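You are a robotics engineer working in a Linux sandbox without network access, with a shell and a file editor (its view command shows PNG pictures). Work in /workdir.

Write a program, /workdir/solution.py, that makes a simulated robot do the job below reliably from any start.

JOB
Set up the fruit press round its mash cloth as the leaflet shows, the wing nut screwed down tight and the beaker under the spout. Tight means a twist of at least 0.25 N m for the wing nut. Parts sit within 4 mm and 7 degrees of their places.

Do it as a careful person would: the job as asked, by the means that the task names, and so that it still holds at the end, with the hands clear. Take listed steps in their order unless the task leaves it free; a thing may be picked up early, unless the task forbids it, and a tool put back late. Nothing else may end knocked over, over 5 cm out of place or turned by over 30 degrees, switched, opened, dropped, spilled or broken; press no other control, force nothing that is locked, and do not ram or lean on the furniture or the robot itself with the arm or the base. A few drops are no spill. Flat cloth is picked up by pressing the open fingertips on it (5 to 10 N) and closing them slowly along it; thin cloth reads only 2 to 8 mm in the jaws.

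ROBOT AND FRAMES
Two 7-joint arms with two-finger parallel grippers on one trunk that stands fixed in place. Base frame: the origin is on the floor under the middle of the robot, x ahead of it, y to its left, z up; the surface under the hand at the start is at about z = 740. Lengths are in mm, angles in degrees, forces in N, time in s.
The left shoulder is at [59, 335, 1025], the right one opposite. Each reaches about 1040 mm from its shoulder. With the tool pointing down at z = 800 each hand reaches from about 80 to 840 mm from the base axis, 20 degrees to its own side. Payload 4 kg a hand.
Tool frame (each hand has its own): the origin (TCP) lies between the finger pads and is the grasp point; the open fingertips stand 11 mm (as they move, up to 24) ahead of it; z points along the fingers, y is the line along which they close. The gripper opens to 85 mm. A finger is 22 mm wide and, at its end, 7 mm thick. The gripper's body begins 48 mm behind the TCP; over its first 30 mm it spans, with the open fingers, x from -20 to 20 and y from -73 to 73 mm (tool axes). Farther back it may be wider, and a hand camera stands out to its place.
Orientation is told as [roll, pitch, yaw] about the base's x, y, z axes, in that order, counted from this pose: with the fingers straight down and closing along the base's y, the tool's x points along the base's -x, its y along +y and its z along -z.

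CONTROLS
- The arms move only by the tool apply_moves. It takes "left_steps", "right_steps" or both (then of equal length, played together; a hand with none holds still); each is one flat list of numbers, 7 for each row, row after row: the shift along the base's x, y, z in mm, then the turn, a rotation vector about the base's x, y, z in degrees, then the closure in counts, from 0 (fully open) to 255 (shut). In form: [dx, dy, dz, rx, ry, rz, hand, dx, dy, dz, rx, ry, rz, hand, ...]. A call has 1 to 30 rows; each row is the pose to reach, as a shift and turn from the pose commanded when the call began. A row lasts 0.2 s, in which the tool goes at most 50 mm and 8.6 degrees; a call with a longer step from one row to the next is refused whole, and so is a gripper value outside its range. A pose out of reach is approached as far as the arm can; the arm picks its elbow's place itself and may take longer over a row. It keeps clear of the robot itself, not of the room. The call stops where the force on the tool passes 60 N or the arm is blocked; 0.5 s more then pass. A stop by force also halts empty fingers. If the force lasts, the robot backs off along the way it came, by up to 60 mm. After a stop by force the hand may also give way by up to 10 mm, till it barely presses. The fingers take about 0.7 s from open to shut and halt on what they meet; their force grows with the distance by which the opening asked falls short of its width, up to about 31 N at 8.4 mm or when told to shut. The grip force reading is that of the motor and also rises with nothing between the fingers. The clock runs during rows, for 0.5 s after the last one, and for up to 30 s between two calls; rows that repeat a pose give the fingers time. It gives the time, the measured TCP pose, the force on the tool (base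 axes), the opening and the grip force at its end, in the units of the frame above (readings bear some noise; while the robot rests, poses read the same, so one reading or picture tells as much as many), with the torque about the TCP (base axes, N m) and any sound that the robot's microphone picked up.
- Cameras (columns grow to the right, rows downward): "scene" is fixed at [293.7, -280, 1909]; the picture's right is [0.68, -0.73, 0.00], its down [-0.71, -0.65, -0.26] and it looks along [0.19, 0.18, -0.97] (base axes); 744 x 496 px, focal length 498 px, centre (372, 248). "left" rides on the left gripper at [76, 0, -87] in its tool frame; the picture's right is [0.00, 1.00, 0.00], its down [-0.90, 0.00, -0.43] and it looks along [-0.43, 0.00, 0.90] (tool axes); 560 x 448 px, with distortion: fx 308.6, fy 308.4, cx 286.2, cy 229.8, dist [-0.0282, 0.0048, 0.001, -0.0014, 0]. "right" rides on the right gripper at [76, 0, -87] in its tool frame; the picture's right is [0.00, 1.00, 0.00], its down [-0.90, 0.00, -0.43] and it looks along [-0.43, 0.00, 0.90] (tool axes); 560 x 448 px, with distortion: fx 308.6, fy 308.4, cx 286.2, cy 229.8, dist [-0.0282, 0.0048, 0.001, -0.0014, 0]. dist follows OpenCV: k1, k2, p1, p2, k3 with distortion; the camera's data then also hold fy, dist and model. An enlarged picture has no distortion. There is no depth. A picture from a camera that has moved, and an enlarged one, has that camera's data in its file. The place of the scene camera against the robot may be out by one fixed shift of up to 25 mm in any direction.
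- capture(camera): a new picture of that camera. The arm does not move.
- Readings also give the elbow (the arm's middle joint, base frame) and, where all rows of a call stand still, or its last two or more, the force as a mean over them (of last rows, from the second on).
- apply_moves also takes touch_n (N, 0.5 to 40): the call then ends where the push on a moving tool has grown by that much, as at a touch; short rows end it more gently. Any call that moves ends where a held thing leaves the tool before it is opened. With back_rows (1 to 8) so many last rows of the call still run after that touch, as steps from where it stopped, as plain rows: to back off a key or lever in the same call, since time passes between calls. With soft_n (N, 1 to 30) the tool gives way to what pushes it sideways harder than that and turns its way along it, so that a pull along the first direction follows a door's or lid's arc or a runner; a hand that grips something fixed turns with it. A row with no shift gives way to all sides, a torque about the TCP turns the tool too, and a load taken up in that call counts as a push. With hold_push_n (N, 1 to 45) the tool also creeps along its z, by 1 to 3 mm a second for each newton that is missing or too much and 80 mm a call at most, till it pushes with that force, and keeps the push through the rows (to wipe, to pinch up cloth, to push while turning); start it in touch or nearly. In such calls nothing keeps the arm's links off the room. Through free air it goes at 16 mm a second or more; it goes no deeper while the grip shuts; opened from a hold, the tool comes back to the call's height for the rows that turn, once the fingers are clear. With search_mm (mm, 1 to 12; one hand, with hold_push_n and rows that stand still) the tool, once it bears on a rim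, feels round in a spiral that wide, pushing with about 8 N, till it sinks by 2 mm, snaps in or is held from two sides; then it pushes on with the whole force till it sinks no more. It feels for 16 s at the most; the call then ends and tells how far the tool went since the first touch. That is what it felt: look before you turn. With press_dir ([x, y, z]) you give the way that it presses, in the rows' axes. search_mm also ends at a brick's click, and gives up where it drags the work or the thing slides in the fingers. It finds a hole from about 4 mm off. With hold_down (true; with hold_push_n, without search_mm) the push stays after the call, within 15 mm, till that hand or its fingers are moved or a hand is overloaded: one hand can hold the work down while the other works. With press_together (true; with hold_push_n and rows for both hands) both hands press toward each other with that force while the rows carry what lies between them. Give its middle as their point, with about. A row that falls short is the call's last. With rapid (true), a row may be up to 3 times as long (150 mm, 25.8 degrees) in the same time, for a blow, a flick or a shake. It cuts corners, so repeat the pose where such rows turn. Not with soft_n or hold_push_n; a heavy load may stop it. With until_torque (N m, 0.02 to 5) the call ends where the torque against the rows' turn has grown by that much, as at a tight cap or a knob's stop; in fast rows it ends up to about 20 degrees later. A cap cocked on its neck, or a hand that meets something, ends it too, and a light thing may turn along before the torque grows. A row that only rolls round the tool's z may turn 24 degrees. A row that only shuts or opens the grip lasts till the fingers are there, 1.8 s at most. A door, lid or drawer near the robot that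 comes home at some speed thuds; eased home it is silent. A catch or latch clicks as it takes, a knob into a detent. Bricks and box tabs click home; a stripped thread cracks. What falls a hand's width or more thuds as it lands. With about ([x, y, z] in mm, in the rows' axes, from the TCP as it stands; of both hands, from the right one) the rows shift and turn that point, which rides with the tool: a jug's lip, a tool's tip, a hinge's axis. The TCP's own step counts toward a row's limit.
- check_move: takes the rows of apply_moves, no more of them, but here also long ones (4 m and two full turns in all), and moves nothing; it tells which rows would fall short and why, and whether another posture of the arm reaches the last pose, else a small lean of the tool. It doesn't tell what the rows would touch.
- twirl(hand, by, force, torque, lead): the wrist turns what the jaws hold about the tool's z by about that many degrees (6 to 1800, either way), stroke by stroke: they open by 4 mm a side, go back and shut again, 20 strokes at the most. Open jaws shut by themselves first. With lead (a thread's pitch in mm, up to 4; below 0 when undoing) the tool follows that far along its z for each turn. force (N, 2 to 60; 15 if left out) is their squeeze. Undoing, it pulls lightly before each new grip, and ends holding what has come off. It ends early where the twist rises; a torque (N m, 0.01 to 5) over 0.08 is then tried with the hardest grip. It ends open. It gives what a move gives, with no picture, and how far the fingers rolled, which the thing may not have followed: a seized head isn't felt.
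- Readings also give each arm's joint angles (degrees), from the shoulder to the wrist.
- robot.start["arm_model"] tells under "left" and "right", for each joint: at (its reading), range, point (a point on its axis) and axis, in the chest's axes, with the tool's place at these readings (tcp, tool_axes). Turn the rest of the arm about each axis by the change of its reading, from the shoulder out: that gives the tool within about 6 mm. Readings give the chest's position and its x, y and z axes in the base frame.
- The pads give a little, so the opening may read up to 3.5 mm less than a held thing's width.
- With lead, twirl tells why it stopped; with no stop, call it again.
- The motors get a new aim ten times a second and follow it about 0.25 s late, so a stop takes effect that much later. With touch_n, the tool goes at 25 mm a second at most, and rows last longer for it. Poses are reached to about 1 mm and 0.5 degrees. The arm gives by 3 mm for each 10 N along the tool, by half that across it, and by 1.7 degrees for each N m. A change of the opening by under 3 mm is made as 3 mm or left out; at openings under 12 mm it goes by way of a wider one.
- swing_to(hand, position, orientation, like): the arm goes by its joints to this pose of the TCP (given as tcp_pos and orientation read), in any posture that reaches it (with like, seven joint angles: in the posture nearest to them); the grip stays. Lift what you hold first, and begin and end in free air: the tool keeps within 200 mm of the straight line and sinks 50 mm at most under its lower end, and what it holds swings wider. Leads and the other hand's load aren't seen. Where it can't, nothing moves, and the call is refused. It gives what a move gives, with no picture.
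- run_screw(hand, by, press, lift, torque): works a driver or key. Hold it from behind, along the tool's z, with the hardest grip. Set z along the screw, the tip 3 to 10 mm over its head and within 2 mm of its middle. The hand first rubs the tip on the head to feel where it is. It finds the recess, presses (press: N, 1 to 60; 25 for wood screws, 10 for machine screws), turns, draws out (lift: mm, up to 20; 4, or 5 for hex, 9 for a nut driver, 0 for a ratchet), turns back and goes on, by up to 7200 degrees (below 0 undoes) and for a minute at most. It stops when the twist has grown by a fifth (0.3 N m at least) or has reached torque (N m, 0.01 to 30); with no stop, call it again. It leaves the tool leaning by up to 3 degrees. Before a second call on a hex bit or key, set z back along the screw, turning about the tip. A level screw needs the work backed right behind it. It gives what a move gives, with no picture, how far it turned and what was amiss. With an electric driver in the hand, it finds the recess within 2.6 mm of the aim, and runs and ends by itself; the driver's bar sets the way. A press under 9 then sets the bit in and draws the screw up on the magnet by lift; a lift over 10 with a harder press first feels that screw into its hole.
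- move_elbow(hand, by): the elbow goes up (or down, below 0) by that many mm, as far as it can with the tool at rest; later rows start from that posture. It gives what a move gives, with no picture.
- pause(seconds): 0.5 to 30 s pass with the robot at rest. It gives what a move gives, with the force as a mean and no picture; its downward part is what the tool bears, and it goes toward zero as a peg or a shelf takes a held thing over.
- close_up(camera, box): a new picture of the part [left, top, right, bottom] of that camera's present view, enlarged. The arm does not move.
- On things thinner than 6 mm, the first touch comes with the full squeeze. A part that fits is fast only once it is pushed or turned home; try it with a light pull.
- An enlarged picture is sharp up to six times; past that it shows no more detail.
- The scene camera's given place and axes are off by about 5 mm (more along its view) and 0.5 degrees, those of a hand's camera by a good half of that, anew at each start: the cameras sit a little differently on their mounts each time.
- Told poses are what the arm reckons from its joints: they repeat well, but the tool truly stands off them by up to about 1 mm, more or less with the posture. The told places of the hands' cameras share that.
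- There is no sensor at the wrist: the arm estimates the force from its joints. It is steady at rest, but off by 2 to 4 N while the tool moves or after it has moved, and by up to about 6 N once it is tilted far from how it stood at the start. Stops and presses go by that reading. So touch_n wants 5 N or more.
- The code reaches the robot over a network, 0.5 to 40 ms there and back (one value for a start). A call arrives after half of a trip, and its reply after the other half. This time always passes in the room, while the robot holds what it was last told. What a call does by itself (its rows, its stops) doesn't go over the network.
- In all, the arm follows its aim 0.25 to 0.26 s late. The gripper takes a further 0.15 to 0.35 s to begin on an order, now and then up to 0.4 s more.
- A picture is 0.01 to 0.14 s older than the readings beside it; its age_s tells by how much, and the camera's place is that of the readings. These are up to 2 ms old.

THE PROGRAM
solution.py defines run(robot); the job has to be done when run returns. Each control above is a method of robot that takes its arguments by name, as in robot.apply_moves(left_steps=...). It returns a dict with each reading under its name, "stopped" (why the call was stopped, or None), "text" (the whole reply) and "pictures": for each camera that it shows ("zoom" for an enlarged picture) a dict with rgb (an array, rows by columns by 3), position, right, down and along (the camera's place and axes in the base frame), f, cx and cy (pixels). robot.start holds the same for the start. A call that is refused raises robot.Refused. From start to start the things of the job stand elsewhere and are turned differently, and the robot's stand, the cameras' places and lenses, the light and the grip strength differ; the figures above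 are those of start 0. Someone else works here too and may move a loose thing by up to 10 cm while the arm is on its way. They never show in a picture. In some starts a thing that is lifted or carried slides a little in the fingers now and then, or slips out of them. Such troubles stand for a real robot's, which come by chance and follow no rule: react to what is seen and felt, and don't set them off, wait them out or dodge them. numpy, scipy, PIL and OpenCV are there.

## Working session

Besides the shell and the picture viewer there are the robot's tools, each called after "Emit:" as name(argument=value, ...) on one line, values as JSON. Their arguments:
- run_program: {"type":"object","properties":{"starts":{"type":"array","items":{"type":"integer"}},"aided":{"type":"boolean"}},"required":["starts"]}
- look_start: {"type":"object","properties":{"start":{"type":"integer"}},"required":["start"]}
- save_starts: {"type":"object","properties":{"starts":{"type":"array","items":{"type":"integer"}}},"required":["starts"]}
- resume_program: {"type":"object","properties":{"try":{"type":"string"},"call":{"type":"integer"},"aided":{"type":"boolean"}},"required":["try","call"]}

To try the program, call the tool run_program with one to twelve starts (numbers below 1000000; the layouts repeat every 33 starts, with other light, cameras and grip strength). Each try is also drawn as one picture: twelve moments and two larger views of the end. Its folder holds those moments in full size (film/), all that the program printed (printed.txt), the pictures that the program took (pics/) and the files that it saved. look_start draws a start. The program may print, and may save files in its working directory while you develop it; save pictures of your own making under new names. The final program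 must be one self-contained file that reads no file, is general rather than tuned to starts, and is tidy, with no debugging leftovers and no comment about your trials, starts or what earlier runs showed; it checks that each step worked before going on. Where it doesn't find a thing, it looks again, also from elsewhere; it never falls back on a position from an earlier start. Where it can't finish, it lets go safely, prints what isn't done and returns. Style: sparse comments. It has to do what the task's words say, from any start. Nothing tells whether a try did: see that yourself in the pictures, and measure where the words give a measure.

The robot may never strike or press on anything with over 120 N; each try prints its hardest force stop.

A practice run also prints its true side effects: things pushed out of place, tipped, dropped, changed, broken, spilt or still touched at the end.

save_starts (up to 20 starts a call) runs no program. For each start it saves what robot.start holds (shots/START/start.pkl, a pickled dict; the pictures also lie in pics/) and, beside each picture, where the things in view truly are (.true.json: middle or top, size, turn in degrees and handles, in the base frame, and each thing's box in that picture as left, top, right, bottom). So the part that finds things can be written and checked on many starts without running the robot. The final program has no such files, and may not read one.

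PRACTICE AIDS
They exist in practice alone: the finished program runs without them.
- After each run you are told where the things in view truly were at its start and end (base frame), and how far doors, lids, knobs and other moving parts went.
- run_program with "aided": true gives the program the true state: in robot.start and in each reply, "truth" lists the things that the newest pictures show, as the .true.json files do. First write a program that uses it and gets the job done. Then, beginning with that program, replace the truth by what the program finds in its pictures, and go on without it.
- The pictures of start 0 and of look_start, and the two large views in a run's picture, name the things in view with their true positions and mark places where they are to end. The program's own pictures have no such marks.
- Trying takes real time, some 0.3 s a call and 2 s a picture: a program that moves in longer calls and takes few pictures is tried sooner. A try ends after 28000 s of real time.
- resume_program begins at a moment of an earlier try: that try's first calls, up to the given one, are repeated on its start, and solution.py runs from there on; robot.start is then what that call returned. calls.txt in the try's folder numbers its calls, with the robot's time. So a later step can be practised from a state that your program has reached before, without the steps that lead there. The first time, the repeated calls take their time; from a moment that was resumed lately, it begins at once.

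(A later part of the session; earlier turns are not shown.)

```bash
cd /workdir; cat src/25_hand.py src/30_view.py
```

```text
# ---------------------------------------------------------------- the robot's own geometry

SHOULDER = np.array([60.0, 330.0, 1024.7])
UPPER_ARM, FOREARM, HAND_LENGTH = 421.0, 314.3, 309.5
LENS = np.array([76.0, 0.0, -87.0])
LENS_TILT = 25.5
OPEN = 85.2
SIDES = {"left": 1, "right": -1}


def fingertip(gap):
    """How far the fingertips stand ahead of the TCP at this opening."""
    return np.sqrt(57.0 ** 2 - (37.0 - (OPEN - gap) / 2) ** 2) - 32.4


def finger_outlines(gap):
    """Outlines in the tool's (y, z), with their half widths along x, of one finger's pieces."""
    y, z = gap / 2, fingertip(gap)
    swing = np.radians(45.0 * (OPEN - gap) / OPEN - 7)
    knuckle = np.array([30.6 + 31.7 * np.cos(swing), -83.0 + 31.7 * np.sin(swing)])
    joint = np.array([y + 6.0, z - 44.0])
    return [(rectangle(y, y + 7, z - 37.5, z), 11.0),
            (rectangle(y + 7, y + 13.5, z - 42, z - 6.5), 8.5),
            (np.array([(y + 13.5, z - 39), (y + 13.5, z - 54), (y + 28, z - 54), (y + 28, z - 44.5)]), 13.5),
            (np.r_[arc(6.5, count=8, centre=(y + 25, z - 50)), arc(6.5, count=8, centre=knuckle)], 13.5),
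            (np.r_[arc(6.0, count=8, centre=joint), arc(6.0, count=8, centre=(13, -77))], 15.5)]


@functools.lru_cache(maxsize=None)
def gripper_shape(gap):
    """The fingers as the hand's own camera sees them."""
    shape = Shape(1.5)
    for side in (0, 180):
        frame = turn(z=side) @ turn(z=90) @ turn(x=90)
        for outline, half in finger_outlines(gap):
            shape.prism(outline, -half, half, frame, "dark", edges="")
    return shape.finish()


@functools.lru_cache(maxsize=None)
def gripper_balls(gap):
    """Balls (x, y, z, radius) in the tool's frame that stand for the hand, its camera and the wrist."""
    balls = []
    for outline, half in finger_outlines(gap):
        ring = outline[ConvexHull(outline).vertices]
        for a, b in zip(ring, np.roll(ring, -1, 0)):
            for s in np.arange(0, 1, 1 / np.ceil(np.linalg.norm(b - a) / 8)):
                y, z = a + s * (b - a)
                balls += [(x, k * y, z, 0) for x in (-half, 0, half) for k in (1, -1)]
    for z, width, half in ((-54, 18, 13.5), (-66, 27, 13.5), (-78, 35, 13.5), (-92, 32, 10)):
        balls += [(x, y, z, 6) for x in (-half, half) for y in np.linspace(-width, width, 7)]
    balls += [(x, y, -108, 9) for x, y in arc(29, count=12)]
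    balls += [(-44, y, z, 13) for y in (-7, 7) for z in (-93, -116)]
    balls += [(82, 0, -100, 22), (55, 0, -116, 9), (60, -22, -160, 28), (60, 22, -160, 28)]
    balls += [(0, 0, -z, 42) for z in range(140, 320, 28)]
    return np.array(balls, float)


def posture(side, poses):
    """Wrist distance, the last three joint angles and the elbow for these tool poses, elbow up."""
    mirror = np.array([1.0, side, 1.0])
    axes = poses[..., :3, :3] * mirror[:, None] * mirror
    wrist = poses[..., :3, 3] * mirror - HAND_LENGTH * axes[..., 2] - SHOULDER
    span = np.linalg.norm(wrist, axis=-1)
    out = unit(wrist)
    rise = unit(UP - out[..., 2:] * out)
    cos = np.clip((UPPER_ARM ** 2 + span ** 2 - FOREARM ** 2) / (2 * UPPER_ARM * span), -1, 1)[..., None]
    elbow = UPPER_ARM * (cos * out + np.sqrt(1 - cos ** 2) * rise)
    fore, hinge = unit(wrist - elbow), np.cross(rise, out)
    local = np.stack([np.cross(hinge, fore), hinge, fore], -2) @ (axes * [-1, -1, 1])
    roll = np.degrees(np.arctan2(local[..., 1, 2], local[..., 0, 2]))
    bend = np.degrees(np.arccos(np.clip(local[..., 2, 2], -1, 1)))
    spin = np.degrees(np.arctan2(local[..., 2, 1], -local[..., 2, 0]))
    return span, roll, bend, spin, (elbow + SHOULDER) * mirror


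def strain(side, poses, in_passing=False):
    """Zero for a pose that comes easily to the arm, one at the edge of what it should be asked."""
    span, roll, bend, spin, _ = posture(side, poses)
    terms = [(span - 660) / 58, (310 - span) / 40, (bend - 100) / 12, (35 - bend) / 20, (np.abs(roll) - 70) / 35]
    if in_passing:
        return np.maximum(np.max(terms, axis=0), 0) / 1.12
    return np.maximum(np.max(terms + [(np.abs(spin) - 140) / 27], axis=0), 0)


def bearing(side, position):
    return np.degrees(np.arctan2(position[..., 1] - side * SHOULDER[1], position[..., 0] - SHOULDER[0]))


def to_course(side, pose, last_joint=None):
    """Position, spin and lean of a pose; the spin counts from the wrist's stop, so blends never cross it."""
    pointing = pose[:3, 2]
    lean = Rotation.from_rotvec(unit(np.cross(-UP, pointing)) * np.arccos(np.clip(-pointing[2], -1, 1)))
    yaw = heading(lean.inv().as_matrix() @ pose[:3, :3] @ DOWNWARD)
    rough = 180 - side * (posture(side, pose)[3] if last_joint is None else last_joint)
    spin = rough + wrap(yaw - bearing(side, pose[:3, 3]) - rough)
    return np.r_[pose[:3, 3], spin, (lean.as_rotvec(degrees=True) @ turn(z=yaw)[:3, :3])[:2]]


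def from_course(side, courses):
    courses = np.atleast_2d(courses)
    yaw = courses[:, 3] + bearing(side, courses[:, :3])
    turns = (Rotation.from_rotvec(yaw[:, None] * UP, degrees=True)
             * Rotation.from_rotvec(np.c_[courses[:, 4:], np.zeros(len(courses))], degrees=True))
    poses = np.tile(np.eye(4), (len(courses), 1, 1))
    poses[:, :3, :3] = turns.as_matrix() @ DOWNWARD
    poses[:, :3, 3] = courses[:, :3]
    return poses


def tool_pose(position, yaw, pitch=0.0):
    pose = shift(*position) @ turn(z=yaw) @ turn(y=pitch)
    pose[:3, :3] = pose[:3, :3] @ DOWNWARD
    return pose


def viewpoint(target, distance, yaw, elevation, above_centre=8.0):
    """The tool pose whose camera looks at the target from this distance, heading and elevation."""
    pose = tool_pose((0, 0, 0), yaw, LENS_TILT - 90 + elevation - above_centre)
    eye = target - distance * (turn(z=yaw) @ turn(y=elevation))[:3, 0]
    pose[:3, 3] = eye - pose[:3, :3] @ LENS
    return pose


# ---------------------------------------------------------------- pictures

class View:
    """A picture and its camera, whose axes are right, down and along."""

    def __init__(self, picture, camera, correction=np.eye(4)):
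        self.camera = camera
        self.rgb = np.asarray(picture["rgb"])
        self.height, self.width = self.rgb.shape[:2]
        self.told = np.eye(4)
        axes = np.array([picture[k] for k in ("right", "down", "along")], float).T
        self.told[:3, :3] = Rotation.from_matrix(axes).as_matrix()
        self.told[:3, 3] = picture["position"]
        self.pose = self.told @ correction
        self.focal = np.array([picture["f"], picture.get("fy", picture["f"])], float)
        self.centre = np.array([picture["cx"], picture["cy"]], float)
        self.dist = picture.get("dist")
        self.tones = cv2.GaussianBlur(np.sqrt(self.rgb.astype(np.float32) + 4), (0, 0), 0.8)
        self.screens = []

    @property
    def eye(self):
        return self.pose[:3, 3]

    def project(self, points):
        local = apply(inverse(self.pose), points)
        x, y = np.moveaxis(local[..., :2] / np.maximum(local[..., 2:], 1.0), -1, 0)
        if self.dist is not None:
            k1, k2, p1, p2, k3 = self.dist
            r2 = np.minimum(x * x + y * y, 3.0)
            g = 1 + r2 * (k1 + r2 * (k2 + r2 * k3))
            x, y = (x * g + 2 * p1 * x * y + p2 * (r2 + 2 * x * x), y * g + p1 * (r2 + 2 * y * y) + 2 * p2 * x * y)
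        return np.stack([x, y], -1) * self.focal + self.centre

    def inside(self, pixels, border=2):
        return ((pixels > border) & (pixels < [self.width - border, self.height - border])).all(-1)

    def read(self, image, pixels):
        grid = (pixels - 0.5).astype(np.float32)
        return cv2.remap(image, grid[..., 0], grid[..., 1], cv2.INTER_LINEAR, borderMode=cv2.BORDER_REPLICATE)

    def hidden(self, points, screens):
        out = np.zeros(len(points), bool)
        for shape, pose, margin in screens:
            back = inverse(pose)
            local, eye = apply(back, points), apply(back, self.eye)
            sight = eye - local
            along = np.clip(((shape.middle - local) * sight).sum(1) / (sight * sight).sum(1), 0, 1)
            near = np.linalg.norm(local + along[:, None] * sight - shape.middle, axis=1) < shape.radius + margin
            near &= ~out
            if near.any():
                out[near] = shape.hides(local[near], eye, margin)
        return out

    def visible(self, shape, pose, screens=()):
        index = shape.facing(apply(inverse(pose), self.eye))
        points = apply(pose, shape.points[index])
        ahead = (points - self.eye) @ self.pose[:3, 2] > 20
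        keep = ahead & self.inside(self.project(points))
        index, points = index[keep], points[keep]
        return index[~self.hidden(points, list(screens) + self.screens)]

    def profiles(self, shape, pose, index, reach):
        """Pixels and normals of these edge samples, and the edge strength across each, pixel by pixel."""
        points = apply(pose, shape.points[index])
        pixels = self.project(points)
        along = unit(self.project(points + 0.5 * shape.tangents[index] @ pose[:3, :3].T) - pixels)
        across = along[:, ::-1] * [1, -1]
        grid = pixels[:, None] + np.arange(-reach - 1, reach + 2)[:, None] * across[:, None]
        tones = sum(self.read(self.tones, grid + s * along[:, None]) for s in (-1.5, 0, 1.5)) / 3
        change = (tones[:, 2:] - tones[:, :-2]) / 2
        grey = change.mean(2, keepdims=True)
        return pixels, across, np.sqrt(grey[..., 0] ** 2 + 2.0 * ((change - grey) ** 2).sum(2))
```

```bash
cd /workdir; cat src/50_rig.py; cat dev/mk.sh dev/rec.py; cat dev/models0.py
```

```text
# ---------------------------------------------------------------- the robot's controls

class Arm:
    """One arm with its gripper and camera."""

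    def __init__(self, rig, name):
        self.rig, self.name, self.side = rig, name, SIDES[name]
        self.mount = np.eye(4)
        self.closure = 0
        self.aim = self.pose
        self.load = None

    def reading(self, what):
        return self.rig.readings[f"{self.name}_{what}"]

    @property
    def pose(self):
        pose = shift(*self.reading("tcp_pos"))
        pose[:3, :3] = Rotation.from_euler("xyz", self.reading("orientation"), degrees=True).as_matrix() @ DOWNWARD
        return pose

    @property
    def gap(self):
        return self.reading("finger_gap")

    @property
    def force(self):
        return np.array(self.reading("force"))

    @property
    def course(self):
        return to_course(self.side, self.pose, self.reading("joint angles")[6])

    def rows(self, poses):
        rows, last = [], np.zeros(3)
        for pose in poses:
            step = difference(self.aim, pose)
            other = step[3:] - 360 * unit(step[3:])
            last = min(step[3:], other, key=lambda r: np.linalg.norm(r - last))
            rows += [*step[:3], *last, self.closure]
        return {f"{self.name}_steps": [round(float(v), 3) for v in rows]}

    def play(self, poses, **options):
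        """Runs through the poses, one a row; tells why it ended early, or None."""
        for first in range(0, len(poses), 30):
            chunk = poses[first:first + 30]
            reply = self.rig.call("apply_moves", **self.rows(chunk), **options)
            trouble = reply["stopped"] or ("out of reach" if "out of reach" in reply["text"] else None)
            self.aim = self.pose if trouble else chunk[-1]
            if trouble:
                return trouble
        return None

    def paced(self, courses, speed):
        """Rows through these courses that start and end gently."""
        poses = []
        for a, b in zip(courses, courses[1:]):
            fine = from_course(self.side, np.linspace(a, b, 9))
            steps = np.array([difference(p, q) for p, q in zip(fine, fine[1:])])
            count = 8 * max(np.linalg.norm(steps[:, :3], axis=1).max() / speed,
                            np.linalg.norm(steps[:, 3:], axis=1).max() / min(8.0, speed / 3))
            pace = np.minimum(np.arange(1, np.ceil(count) + 3), np.arange(np.ceil(count) + 2, 0, -1)).clip(0, 3)
            while pace.sum() < 3 * count:
                pace = np.insert(pace, len(pace) // 2, min(3, pace.max() + 1))
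            share = np.cumsum(pace) / pace.sum()
            poses += list(from_course(self.side, a + share[:, None] * (b - a)))
        return poses

    def glide(self, goal, speed=20.0, **options):
        """A short straight move; speed in mm a row."""
        step = difference(self.aim, goal)
        count = int(np.ceil(max(np.linalg.norm(step[:3]) / speed, np.linalg.norm(step[3:]) / 6, 1)))
        return self.play([moved(self.aim, step * (i + 1) / count) for i in range(count)], **options)

    def set_gap(self, gap):
        self.closure = int(np.clip(round((OPEN - gap) / 0.334), 0, 255))
        return self.play([self.aim] * 2)

    def look(self):
        view = View(self.rig.robot.capture(camera=self.name)["pictures"][self.name], self.name, self.mount)
        view.tool = self.pose
        view.screens.append((gripper_shape(round(self.gap)), view.tool, 1.5))
        return view


class Rig:
    def __init__(self, robot):
        self.robot = robot
        self.readings = robot.start
        self.arms = [Arm(self, name) for name in SIDES]

    def call(self, control, **arguments):
        self.readings = getattr(self.robot, control)(**arguments)
        return self.readings


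#!/bin/bash
# usage: mk.sh experiment.py  -> solution.py
cd /workdir; cat src/*.py dev/rec.py "$@" > solution.py
import pickle, time, traceback
class Recorder:
    def __init__(s, robot):
        s._r=robot; s.start=robot.start; s.Refused=robot.Refused; s.log=[('start',{},robot.start,0)]; s.t0=time.time()
    def __getattr__(s, name):
        def f(**kw):
            try: r=getattr(s._r,name)(**kw)
            except s.Refused as e:
                s.log.append((name,kw,('refused',str(e)),time.time()-s.t0)); raise
            s.log.append((name,kw,r,time.time()-s.t0)); return r
        return f
    def dump(s): pickle.dump(s.log,open('log.pkl','wb'))
def recorded(fn):
    def run(robot):
        r=Recorder(robot)
        try: fn(r)
        except Exception: traceback.print_exc(file=__import__('sys').stdout)
        finally: r.dump(); print('real time',round(time.time()-r.t0),'cpu',round(time.process_time()))
    return run
ON_EDGE = turn(x=90)
def notched(z0,z1,under):
    top=[(40,z1),(33.5,z1),(32,z1-3),(16,z1-3),(14.5,z1)]
    top+= [(-x,z) for x,z in top[::-1]]
    low=[(-x,z0+z1-z) for x,z in top] if under else [(-40,z0),(40,z0)]
    return np.array(low+top,float)
def bar(s,z0,z1,under,T):
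    T=T@ON_EDGE
    s.prism(notched(z0,z1,under),-7,7,T)
    s.prism(rectangle(-40,40,z0+3*under,z1-3),-7,7,T,'wood','')
    for a,b in ((-40,-33.5),(-14.5,14.5),(33.5,40)):
        s.prism(rectangle(a,b,z0,z1),-7,7,T,'wood','')
def block(p):
    s=Shape(); bar(s,0,20,True,np.eye(4)); return s.finish()
def board(p):
    s=Shape(2.5)
    R=p['R']; g=p['g']; a=np.degrees(np.arccos(g/R))
    rim=arc(R,-a,a,25)
    s.prism(np.r_[rim,[(g,p['w']),(p['d'],p['w']),(p['d'],-p['w']),(g,-p['w'])]],0,p['t'])
    s.prism(rim[rim[:,0]>p['d']],0,p['t'],paint='wood',edges='')
    for k in (1,-1): s.prism(rectangle(g,12,*sorted((k*p['w'],k*53.5))),0,p['t'],paint='wood',edges='')
    bar(s,p['t'],p['h'],False,shift(p['bx'])@turn(z=90))
    return s.finish()
def plate(p):
    s=Shape(); s.prism(arc(p['R']),0,p['t'],paint='red'); s.prism(arc(p['r'],count=24),p['t'],p['h'],paint='red'); s.prism(arc(p['b'],count=24)[::-1],0,p['h'],edges='t'); return s.finish()
def beaker(p):
    s=Shape(); s.prism(arc(p['R']),0,p['h0'],paint='white',edges='bs'); s.prism(arc(p['R2']),p['h0'],p['h'],paint='blue',edges='tb'); s.prism(arc(p['r'])[::-1],0,p['h'],edges='t'); return s.finish()
def nut(p):
    s=Shape(); s.prism(arc(p['R'],count=24),0,p['h'],paint='dark'); s.prism(arc(p['b'],count=24)[::-1],0,p['h'],edges='t')
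    for a in (0,180):
        s.prism([(12.5,p['z1']),(p['x2'],p['z2']),(p['x3'],p['z3']),(p['x4'],p['z4']),(12.5,p['z5'])],-p['w'],p['w'],turn(z=a)@ON_EDGE,'dark')
    return s.finish()
def holder(p):
    s=Shape(); s.prism(rectangle(-58,58,-20,20),0,30,paint='wood')
    for x in (-p['x'],p['x']): s.prism(rectangle(x-15,x+15,-3,3),p['z0'],p['z1'],paint='green')
    return s.finish()
def basket(p):
    s=Shape(3.0)
    for k in range(-3,4):
        s.prism(rectangle(p['ri'],p['ro'],-p['w'],p['w']),0,p['h'],turn(z=k*p['da']),'wood')
    for k in (1,-1):
        s.prism(rectangle(p['lx0'],p['lx1'],*sorted((k*p['ly0'],k*p['ly1']))),p['lz0'],p['lz1'],paint='steel')
        s.prism(arc(p['hr'],count=12,centre=(p['hx'],k*p['hy']))[::-1],p['lz0'],p['lz1'],edges='t')
    for z0,z1 in ((p['b0'],p['b1']),(p['b2'],p['b3'])):
        o=arc(p['rb'],-88,88,23)
        for a,b in zip(o[:-1],o[1:]):
            s.prism([a*(1-1.4/64),a,b,b*(1-1.4/64)],z0,z1,paint='steel',edges='')
            n=np.r_[unit(a+b),0]
            s.edge(np.r_[a,z1],np.r_[b,z1],n,UP); s.edge(np.r_[a,z0],np.r_[b,z0],n,-UP)
    return s.finish()
def base(p):
    s=Shape(4.0)
    s.prism(rectangle(-115,115,p['y0'],p['y1']),0,p['t'],paint='wood',edges='ts')
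    s.prism(arc(p['R'],count=48),p['z0'],p['z1'],edges='tbs')
    s.prism(arc(p['r'],count=48)[::-1],p['zf'],p['z1'],edges='tb')
    s.prism(arc(p['R'],count=24),p['z0'],p['zf'],edges='',paint='red')
    o=arc(p['R'],count=24); i=arc(p['r'],count=24)
    for k in range(24): s.prism([i[k-1],o[k-1],o[k],i[k]],p['zf'],p['z1'],edges='',paint='red')
    s.prism(arc(p['rc'],count=24),p['zf'],p['zc'],paint='cloth',edges='s')
    s.prism(arc(p['rs'],count=24),p['zc'],p['zs']-3,paint='steel',edges='s')
    s.prism(arc(p['rt'],count=12),p['zs']-3,p['zs'],paint='steel',edges='t')
    s.prism(rectangle(-p['sw'],p['sw'],p['sy'],-p['R']+1),p['sz0'],p['sz1'],paint='red')
    s.prism(arc(p['rr'],centre=(0,p['ry'])),p['t']-1,p['t'],edges='t')
    return s.finish()
PAR=dict(block={},board=dict(R=55,g=1,w=8,d=8,t=12,h=26,bx=24),plate=dict(R=37,t=8,r=15,h=20,b=8.3),beaker=dict(R=24,h0=49,h=52,R2=25,r=21),
 nut=dict(R=13.5,h=18,b=8.3,z1=3,x2=36,z2=8,x3=40,z3=25,x4=32,z4=30,z5=16,w=3.8),holder=dict(x=32,z0=30.5,z1=46),
 basket=dict(ri=57,ro=63,w=10.5,h=92,da=25.5,lx0=1.5,lx1=17.5,ly0=64,ly1=84,lz0=68,lz1=78,hr=3.3,hx=9.5,hy=75,b0=12,b1=22,b2=68,b3=78,rb=64.5),
 base=dict(y0=-169.5,y1=105.5,t=10,R=102,r=97,z0=80,z1=98,zf=84,rc=52,zc=150,rs=7,rt=4.8,zs=246,sw=11,sy=-122,sz0=78,sz1=92,rr=28,ry=-125))
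```

```bash
cd /workdir; cat dev/bundle.py dev/core.py dev/rect.py dev/mont.py dev/e1.py; ls shots/0 shots/0/pics; cat shots/0/pics/000_scene.true.json | head -80
```

```text
exec(open('/workdir/dev/core.py').read())
def peaks(strength,reach,floor=0.12):
    s=strength
    m=(s[:,1:-1]>=s[:,:-2])&(s[:,1:-1]>s[:,2:])&(s[:,1:-1]>floor)
    off=np.arange(-reach+1,reach)[None,:]+np.clip(0.5*(s[:,:-2]-s[:,2:])/np.minimum(s[:,:-2]-2*s[:,1:-1]+s[:,2:],-1e-6),-.5,.5)
    return off,np.where(m,s[:,1:-1],0)
def bundle(obs,poses,par,free,cams,sched=(14,10,7,5,4,3,2,2,1.5,1.5,1,1,1),psig=None,verbose=True):
    """obs: (view,key); poses: key->(kind,T); free: kind->{name:sigma}; cams: name->(corr,fscale)"""
    p0={k:dict(par[k]) for k in par}; T0={k:poses[k][1].copy() for k in poses}
    VV={id(v):v for v,_ in obs}
    for sig in sched:
        kinds=set(k for k,_ in poses.values())
        S={k:globals()[k](par[k]) for k in kinds}
        names=[('T',k,i) for k in poses for i in range(6)]+[('C',c,i) for c in cams for i in range(7)]+[('V',id(v),i) for v in dict.fromkeys(v for v,_ in obs) for i in range(6)]+[('P',k,n) for k in kinds for n in free.get(k,{})]
        col={n:i for i,n in enumerate(names)}
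        D={}
        for k in kinds:
            for n in free.get(k,{}):
                for e in (0.01,-0.01):
                    s2=globals()[k]({**par[k],n:par[k][n]+e})
                    if len(s2.points)==len(S[k].points): D[k,n]=(s2.points-S[k].points)/e; break
        H=np.zeros((len(names),)*2); g=np.zeros(len(names)); st=[]
        for v,key in obs:
            kind,T=poses[key]; sh=S[kind]
            if not hasattr(v,'nu'): v.nu=np.zeros(6)
            v.pose=v.told@moved(cams[v.camera][0],v.nu)
            if not hasattr(v,'f0'): v.f0=v.focal.copy()
            v.focal=v.f0*(1+cams[v.camera][1])
            idx=v.visible(sh,T); reach=int(sig*2.5+3)
            px,ac,stg=v.profiles(sh,T,idx,reach)
            off,amp=peaks(stg,reach)
            sc=np.minimum(amp,1.0)*np.exp(-0.5*(off/sig)**2)
            j=sc.argmax(1); r=off[np.arange(len(j)),j]; w=sc.max(1); w=w/(w+0.05)*np.minimum(1,amp[np.arange(len(j)),j]/0.5)/(1+(r/sig)**2)
            J=np.zeros((len(idx),len(names))); X=apply(T,sh.points[idx])
            def d(X2): return ((v.project(X2)-px)*ac).sum(1)
            for i in range(6):
                e=np.zeros(6);e[i]=0.01
                J[:,col['T',key,i]]=d(apply(moved(T,e),sh.points[idx]))/0.01
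                keep=v.pose; v.pose=v.told@moved(cams[v.camera][0],e+v.nu); J[:,col['V',id(v),i]]=J[:,col['C',v.camera,i]]=d(X)/0.01; v.pose=keep
            v.focal=v.focal*1.0001; J[:,col['C',v.camera,6]]=d(X)/0.0001; v.focal=v.focal/1.0001
            for n in free.get(kind,{}):
                if (kind,n) in D: J[:,col['P',kind,n]]=d(apply(T,sh.points[idx]+0.01*D[kind,n][idx]))/0.01
            w=w/max(sig,1)**2*0.3
            H+=J.T@(J*w[:,None]); g+=J.T@(w*r); st.append((np.abs(r)<1.5).mean())
        for n,i in col.items():
            if n[0]=='T': s=(psig or [1,1,0.05,.02,.02,1])[n[2]]; cur=difference(T0[n[1]],poses[n[1]][1])[n[2]]
            elif n[0]=='V': s=[.3,.3,.3,.05,.05,.05][n[2]]; cur=VV[n[1]].nu[n[2]]
            elif n[0]=='C':
                s=[3,3,3,.4,.4,.4,0.005][n[2]]; cur=cams[n[1]][1] if n[2]==6 else difference(np.eye(4),cams[n[1]][0])[n[2]]
            else: s=free[n[1]][n[2]]; cur=par[n[1]][n[2]]-p0[n[1]][n[2]]
            H[i,i]+=1/s**2; g[i]-=cur/s**2
        x=np.linalg.solve(H,g)
        for i,v in VV.items(): v.nu=v.nu+x[col['V',i,0]:col['V',i,0]+6]
        for k in poses: poses[k]=(poses[k][0],moved(poses[k][1],x[col['T',k,0]:col['T',k,0]+6]))
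        for c in cams: cams[c]=(moved(cams[c][0],x[col['C',c,0]:col['C',c,0]+6]),cams[c][1]+x[col['C',c,6]])
        for n,i in col.items():
            if n[0]=='P': par[n[1]][n[2]]+=x[i]
    if verbose:
        print('inl',np.round(st,2)); print('nu rms',np.sqrt(np.mean([v.nu**2 for v in VV.values()],0)).round(3))
        for c in cams: print(c,difference(np.eye(4),cams[c][0]).round(2),round(cams[c][1],4))
        for k in poses: print(k,poses[k][1][:3,3].round(2),round(heading(poses[k][1]),2))
        for k in kinds: print(k,{n:round(float(x),2) for n,x in par[k].items()})
    return {k:globals()[k](par[k]) for k in kinds}
def P(x,y,yaw,dx=0,dy=0): return shift(x,y,740)@turn(z=yaw)@shift(dx,dy)

def load_views(run):
    L=pickle.load(open(run+'/log.pkl','rb')); V=[]; st=L[0][2]
    for n,kw,r,t in L[1:]:
        if isinstance(r,tuple): continue
        if 'clock' in r: st=r
        if n in('capture','close_up'):
            c=kw['camera']; v=View(list(r['pictures'].values())[0],c); v.kind=n
            if c!='scene':
                T=shift(*st[c+'_tcp_pos']); T[:3,:3]=Rotation.from_euler('xyz',st[c+'_orientation'],degrees=True).as_matrix()@DOWNWARD
                v.tool=T; v.gap=st[c+'_finger_gap']; v.screens=[(gripper_shape(round(v.gap)),T,3.)]
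            V.append(v)
    return V
import sys,pickle,json
for f in ('src/10_geom.py','src/25_hand.py','src/30_view.py','dev/models0.py'): exec(open('/workdir/'+f).read())
def overlay(v,items,col=(0,255,255),s=1):
    im=cv2.resize(v.rgb,None,fx=s,fy=s,interpolation=cv2.INTER_CUBIC)
    for sh,T in items:
        idx=v.visible(sh,T)
        for q in v.project(apply(T,sh.points[idx]))*s-0.5:
            cv2.circle(im,(int(q[0]*16),int(q[1]*16)),12,col,-1,cv2.LINE_AA,4)
    return im
import numpy as np, cv2, pickle, sys
sys.path.insert(0,'/workdir/dev')
from lib0 import *
def rect(pic,O,ex,ey,xr,yr,s=5,grid=10):
    xs=np.arange(xr[0],xr[1],1/s); ys=np.arange(yr[1],yr[0],-1/s)
    X,Y=np.meshgrid(xs,ys)
    P=np.array(O,float)+X[...,None]*np.array(ex)+Y[...,None]*np.array(ey)
    uv=proj(pic,P.reshape(-1,3)).reshape(X.shape+(2,)).astype(np.float32)-0.5
    im=cv2.remap(pic['rgb'],uv[...,0],uv[...,1],cv2.INTER_CUBIC)
    ov=im.copy()
    for x in range(int(np.ceil(xr[0]/grid))*grid,int(xr[1]),grid):
        u=int(round((x-xr[0])*s)); cv2.line(ov,(u,0),(u,im.shape[0]),(0,255,255) if x else (255,255,0),1)
    for y in range(int(np.ceil(yr[0]/grid))*grid,int(yr[1]),grid):
        v=int(round((yr[1]-y)*s)); cv2.line(ov,(0,v),(im.shape[1],v),(0,255,255) if y else (255,255,0),1)
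    im=cv2.addWeighted(im,0.7,ov,0.3,0)
    for x in range(int(np.ceil(xr[0]/grid))*grid,int(xr[1]),grid*(1 if s*grid>35 else 2)):
        cv2.putText(im,str(x),(int((x-xr[0])*s)-8,12),0,0.38,(255,255,0),1)
    for y in range(int(np.ceil(yr[0]/grid))*grid,int(yr[1]),grid*(1 if s*grid>25 else 2)):
        cv2.putText(im,str(y),(0,int((yr[1]-y)*s)+4),0,0.38,(255,255,0),1)
    return im
def axes(yaw):
    c,s=np.cos(np.radians(yaw)),np.sin(np.radians(yaw)); return np.array([c,s,0]),np.array([-s,c,0]),np.array([0,0,1.])
def save(ims,out,cols=2):
    w=max(i.shape[1] for i in ims);h=max(i.shape[0] for i in ims)
    rows=(len(ims)+cols-1)//cols
    W=np.zeros((h*rows,w*cols,3),np.uint8)
    for j,i in enumerate(ims): W[(j//cols)*h:(j//cols)*h+i.shape[0],(j%cols)*w:(j%cols)*w+i.shape[1]]=i
    cv2.imwrite(out,W[...,::-1])
import sys
from PIL import Image, ImageDraw
def mont(files,out,cols=3,rot=0,scale=1.0):
    ims=[Image.open(f).convert('RGB').rotate(rot,expand=True) for f in files]
    ims=[i.resize((int(i.width*scale),int(i.height*scale)),Image.LANCZOS) for i in ims]
    w=max(i.width for i in ims);h=max(i.height for i in ims)
    rows=(len(ims)+cols-1)//cols
    W=Image.new('RGB',(w*cols,h*rows))
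    d=ImageDraw.Draw(W)
    for j,i in enumerate(ims):
        W.paste(i,((j%cols)*w,(j//cols)*h)); d.text(((j%cols)*w+3,(j//cols)*h+3),files[j].split('/')[-1],fill=(255,255,0))
    W.save(out)
if __name__=='__main__':
    mont(sys.argv[5:],sys.argv[1],int(sys.argv[2]),int(sys.argv[3]),float(sys.argv[4]))
def exp(robot):
    rig=Rig(robot); L,R=rig.arms
    def go(a,T,via=()):
        tr=a.play(a.paced([a.course]+[to_course(a.side,v) for v in via]+[to_course(a.side,T)],45))
        print(a.name,T[:3,3].round(),tr,'err',difference(T,a.pose).round(2),'J',a.reading('joint angles'),'pred',np.round(posture(a.side,T)[:4]))
    go(L,tool_pose((330,520,1080),130))
    C=np.array([488,34,840.])
    n=0
    for yaw,el,d in ((-20,75,330),(-60,65,330),(-110,70,330),(-170,80,330),(-240,75,330),(-290,55,330),(-300,35,330),(-20,40,330)):
        T=viewpoint(C,d,yaw,el)
        print('strain',strain(-1,T).round(2))
        if strain(-1,T)>1: continue
        go(R,T); R.look()
        if n in (0,5,6):
            for box in ([180,60,380,220],[180,160,380,320]): robot.close_up(camera='right',box=box)
        n+=1
    rig.call('pause',seconds=2); print('after pause',difference(T,R.pose).round(2))
    for s in ([.3,0,0],[.3,0,0],[.3,0,0],[-.3,0,0],[-.3,0,0],[0,.5,0],[0,.5,0],[0,-.5,0],[0,0,.5],[0,0,-.5],[0,0,-1],[1,0,0],[-1,0,0]):
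        p=R.pose; R.glide(shift(*s)@R.aim); print(s,difference(p,R.pose).round(2),R.force)
    go(R,tool_pose((330,-520,1080),-130))
    C=np.array([599,227,800.])
    for yaw,el,d in ((20,70,230),(90,60,230),(170,70,230),(270,55,230),(320,50,230)):
        T=viewpoint(C,d,yaw,el)
        print('strain',strain(1,T).round(2))
        if strain(1,T)>1: continue
        go(L,T); L.look()
    C=np.array([408,237,755.])
    for yaw,el,d in ((20,70,200),(90,60,200),(170,70,200),(270,60,200)):
        T=viewpoint(C,d,yaw,el)
        print('strain',strain(1,T).round(2))
        if strain(1,T)>1: continue
        go(L,T); L.look()
    for g in (60,40,27,14,6,0):
        L.set_gap(g); print(g,L.gap); L.look()
run=recorded(exp)
shots/0:
pics
start.pkl

shots/0/pics:
000_left.json
000_left.png
000_left.true.json
000_right.json
000_right.png
000_right.true.json
000_scene.json
000_scene.png
000_scene.true.json
{"time_s": 0.0, "things": [{"name": "press base", "centre": [626.0, -43.0, 863.0], "size": [230.0, 275.0, 246.0], "yaw": -88.0, "tilt": 0, "foot_top_z": [740.0, 986.0], "box": [319, 142, 463, 241]}, {"name": "basket half", "centre": [565.0, 147.0, 786.0], "size": [62.0, 168.0, 92.0], "yaw": -82.0, "tilt": 0, "foot_top_z": [740.0, 832.0], "box": [283, 131, 333, 196]}, {"name": "locking staple", "centre": [561.0, -223.0, 767.0], "size": [30.0, 6.0, 38.0], "yaw": -107.0, "tilt": 0, "foot_top_z": [748.0, 786.0]}, {"name": "basket half", "centre": [635.0, 293.0, 786.0], "size": [62.0, 168.0, 92.0], "yaw": 71.0, "tilt": 0, "foot_top_z": [740.0, 832.0], "box": [263, 93, 328, 143]}, {"name": "locking staple", "centre": [542.0, -285.0, 767.0], "size": [30.0, 6.0, 38.0], "yaw": -107.0, "tilt": 0, "foot_top_z": [748.0, 786.0], "box": [441, 292, 451, 305]}, {"name": "half board", "centre":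 [402.0, 99.0, 753.0], "size": [54.0, 110.0, 26.0], "yaw": -171.0, "tilt": 0, "foot_top_z": [740.0, 766.0], "box": [269, 215, 310, 250]}, {"name": "half board", "centre": [433.0, 345.0, 753.0], "size": [54.0, 110.0, 26.0], "yaw": -169.0, "tilt": 0, "foot_top_z": [740.0, 766.0], "box": [208, 144, 249, 177]}, {"name": "notched block", "centre": [399.0, -41.0, 750.0], "size": [80.0, 14.0, 20.0], "yaw": 79.0, "tilt": 0, "foot_top_z": [740.0, 760.0], "box": [313, 260, 336, 288]}, {"name": "notched block", "centre": [452.0, -412.0, 750.0], "size": [80.0, 14.0, 20.0], "yaw": -135.0, "tilt": 0, "foot_top_z": [740.0, 760.0], "box": [456, 350, 467, 387]}, {"name": "notched block", "centre": [450.0, -255.0, 750.0], "size": [80.0, 14.0, 20.0], "yaw": 156.0, "tilt": 0, "foot_top_z": [740.0, 760.0]}, {"name": "notched block", "centre": [519.0, -443.0, 750.0], "size": [80.0, 14.0, 20.0], "yaw": 91.0, "tilt": 0, "foot_top_z": [740.0, 760.0], "box": [475, 341, 508, 370]}, {"name": "pressure plate", "centre": [422.0, -517.0, 750.0], "size": [74.0, 74.0, 20.0], "yaw": -137.0, "tilt": 0, "foot_top_z": [740.0, 760.0], "box": [472, 395, 506, 430]}, {"name": "juice beaker", "centre": [690.0, -372.0, 766.0], "size": [50.0, 50.0, 52.0], "yaw": 23.0, "tilt": 0, "foot_top_z": [740.0, 792.0], "box": [502, 265, 530, 291]}, {"name": "wing nut", "centre": [566.0, -403.0, 755.0], "size": [80.0, 27.0, 30.0], "yaw": -77.0, "tilt": 0, "foot_top_z": [740.0, 770.0], "box": [476, 318, 508, 338]}, {"name": "staple block", "centre": [551.0, -254.0, 755.0], "size": [116.0, 40.0, 30.0], "yaw": -107.0, "tilt": 0, "foot_top_z": [740.0, 770.0], "box": [429, 274, 459, 315]}]}
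```

View /workdir/start0/pics/000_scene.png

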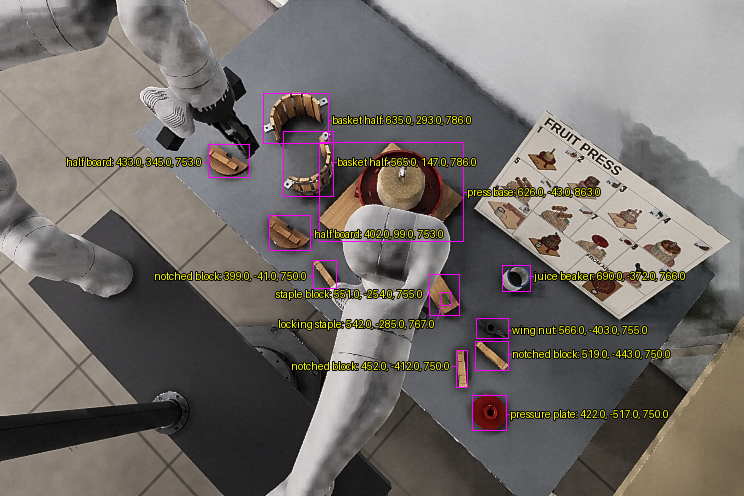

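```bash
cd /workdir; cat > dev/truth.py <<'E'
import json,glob
def truth(k):
    seen={}
    for f in sorted(glob.glob(f'/workdir/shots/{k}/pics/*.true.json')):
        for t in json.load(open(f))['things']:
            seen[(t['name'],tuple(t['centre']))]=t
    return list(seen.values())
if __name__=='__main__':
    ab={'press base':'P','basket half':'K','locking staple':'s','half board':'H','notched block':'b','pressure plate':'pl','juice beaker':'J','wing nut':'N','staple block':'SB'}
    for k in range(20):
        T=truth(k)
        print(k,' '.join(f"{ab.get(t['name'],t['name'])}({t['centre'][0]:.0f},{t['centre'][1]:.0f},{t['yaw']:.0f}{'' if not t['tilt'] else ' T%d'%t['tilt']})" for t in sorted(T,key=lambda t:t['name']) if t['name']!='locking staple'))
E
python3 dev/truth.py; ls runs/008_start2/pics | head -50
```

```text
0 K(565,147,-82) K(635,293,71) H(402,99,-171) H(433,345,-169) J(690,-372,23) b(399,-41,79) b(452,-412,-135) b(450,-255,156) b(519,-443,91) P(626,-43,-88) pl(422,-517,-137) SB(551,-254,-107) N(566,-403,-77)
1 K(670,256,82) K(652,428,-21) H(524,150,-88) H(518,367,174) J(566,-283,135) b(525,10,-15) b(790,-280,109) b(475,-203,-76) b(585,-391,-67) P(754,-4,168) pl(664,-494,96) SB(729,-259,-92) N(553,-146,127)
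2 K(599,227,94) K(442,443,-15) H(408,237,-5) H(607,417,-121) J(735,-333,54) b(399,-132,-153) b(730,-102,-68) b(535,-416,-131) b(453,-191,11) P(516,35,91) pl(454,-289,59) SB(588,-175,-117) N(611,-306,-90)
3 K(722,201,-82) K(754,351,38) H(450,-38,12) H(497,303,75) J(854,-68,-165) b(481,-145,178) b(530,-217,-71) b(499,-321,131) b(732,-372,24) P(643,11,-89) pl(539,-425,-24) SB(627,-208,-127) N(629,-302,5)
4 K(642,345,94) K(613,536,-7) H(446,305,-25) H(454,551,-60) J(531,-160,4) b(458,-56,-6) b(512,-245,-24) b(773,-224,45) b(608,-104,-110) P(625,104,-92) pl(643,-306,-169) N(774,-81,141)
5 K(603,150,-87) K(716,306,-44) H(387,118,-16) H(495,364,-136) J(424,-394,-14) b(416,-199,64) b(668,-269,-62) b(490,-243,133) b(378,-520,100) P(612,-41,-94) pl(516,-497,67) SB(571,-248,-103) N(617,-531,74)
6 K(719,313,-60) K(698,508,-16) H(395,297,-175) H(522,458,156) J(735,-111,164) b(379,-102,-88) b(553,-179,-178) b(486,-103,-19) b(561,-316,-82) P(545,83,-92) pl(396,-221,-82) SB(639,-161,-81) N(457,-323,-58)
7 K(647,295,112) K(680,475,-100) H(483,283,-95) H(471,464,-150) J(555,-122,5) b(416,154,49) b(439,59,-88) b(437,-124,30) b(463,-216,-24) P(637,91,-94) pl(472,-334,-85) N(601,-216,151)
8 K(705,278,59) K(680,461,-137) H(540,288,144) H(456,449,94) J(769,-131,-88) b(552,-108,-63) b(548,-214,-5) b(622,-343,-149) b(624,-273,-20) P(612,70,-92) pl(480,-309,-177) SB(654,-144,-101) N(785,-282,-50)
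9 K(704,269,122) K(752,455,4) H(405,199,-109) H(618,455,-122) J(581,-352,-20) b(456,-20,-92) b(480,-321,-32) b(607,-226,-122) b(774,-238,127) P(681,29,-93) pl(549,-444,179) SB(689,-177,-72) N(511,-232,-71)
10 K(637,171,71) K(719,332,-130) H(409,186,155) H(437,399,-100) J(474,-482,75) b(360,-353,-121) b(434,-254,-51) b(639,-433,-153) b(519,-252,-110) P(508,-38,-90) pl(455,-346,87) SB(622,-254,-84) N(732,-257,14)
11 K(921,108,-34) K(791,345,117) H(596,224,-91) H(620,357,-58) J(804,-193,45) b(642,-398,84) b(755,-281,178) b(771,-387,-53) b(703,-485,123) P(585,2,91) pl(543,-368,-150) SB(656,-220,-93) N(565,-250,144)
12 K(753,201,-82) K(677,432,-165) H(414,219,-178) H(526,218,-5) J(580,-417,-87) b(370,-110,73) b(400,-294,36) b(681,-431,-4) b(419,-359,180) P(566,-26,-85) pl(550,-503,-90) SB(631,-244,-61) N(520,-279,-66)
13 K(481,229,-92) K(684,345,180) H(500,339,53) H(349,409,-163) J(520,-344,-149) b(436,-1,-77) b(421,-381,-10) b(597,-273,121) b(743,-279,95) P(628,-22,-93) pl(463,-227,-121) SB(690,-218,-92) N(556,-503,-176)
14 K(697,277,84) K(658,469,152) H(496,310,8) H(466,448,-116) J(662,-331,45) b(447,-124,98) b(711,-174,-48) b(558,-172,30) b(630,-76,20) P(603,80,-90) pl(449,-284,-111) SB(636,-180,-91) N(487,-370,-7)
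15 K(545,252,-93) K(637,372,82) H(399,95,55) H(487,394,-173) J(447,-223,-19) b(485,-109,-1) b(558,-188,-74) b(571,-367,-60) b(697,-338,162) P(630,71,-96) pl(405,-410,-65) SB(629,-212,-104) N(717,-152,80)
16 K(735,136,163) K(699,338,-105) H(434,183,-177) H(513,317,-93) J(722,-424,-11) b(410,-427,46) b(422,-128,-120) b(499,-435,-85) b(398,-313,42) P(627,-107,-82) pl(682,-579,-52) SB(583,-374,-90) N(566,-538,37)
17 K(736,219,-99) K(680,399,-118) H(559,238,134) H(508,381,-79) J(486,-207,32) b(498,-358,65) b(793,-153,-107) b(862,73,147) b(671,-391,19) P(635,33,-93) pl(613,-235,-89) SB(724,-199,-80) N(783,-397,-88)
18 K(752,164,75) K(568,361,-157) H(517,175,156) H(459,313,-3) J(751,-333,142) b(473,-201,114) b(646,-353,-57) b(418,-97,-115) b(791,-226,-170) P(603,-20,-90) pl(608,-190,179) N(512,-495,148)
19 K(705,269,-91) K(776,434,-153) H(479,238,16) H(506,486,34) J(673,-171,76) b(476,-154,9) b(388,-163,75) b(538,-358,-138) b(736,-120,-102) P(536,29,-88) pl(377,-274,178) SB(582,-219,-118) N(416,-372,131)
000_left.json
000_left.png
000_right.json
000_right.png
000_scene.json
000_scene.png
004_right.json
004_right.png
005_zoom.json
005_zoom.png
006_zoom.json
006_zoom.png
008_right.json
008_right.png
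011_right.json
011_right.png
013_right.json
013_right.png
016_right.json
016_right.png
018_right.json
018_right.png
019_zoom.json
019_zoom.png
020_zoom.json
020_zoom.png
022_right.json
022_right.png
023_zoom.json
023_zoom.png
024_zoom.json
024_zoom.png
027_right.json
027_right.png
047_left.json
047_left.png
049_left.json
049_left.png
052_left.json
052_left.png
054_left.json
054_left.png
057_left.json
057_left.png
061_left.json
061_left.png
064_left.json
064_left.png
066_left.json
066_left.png
```

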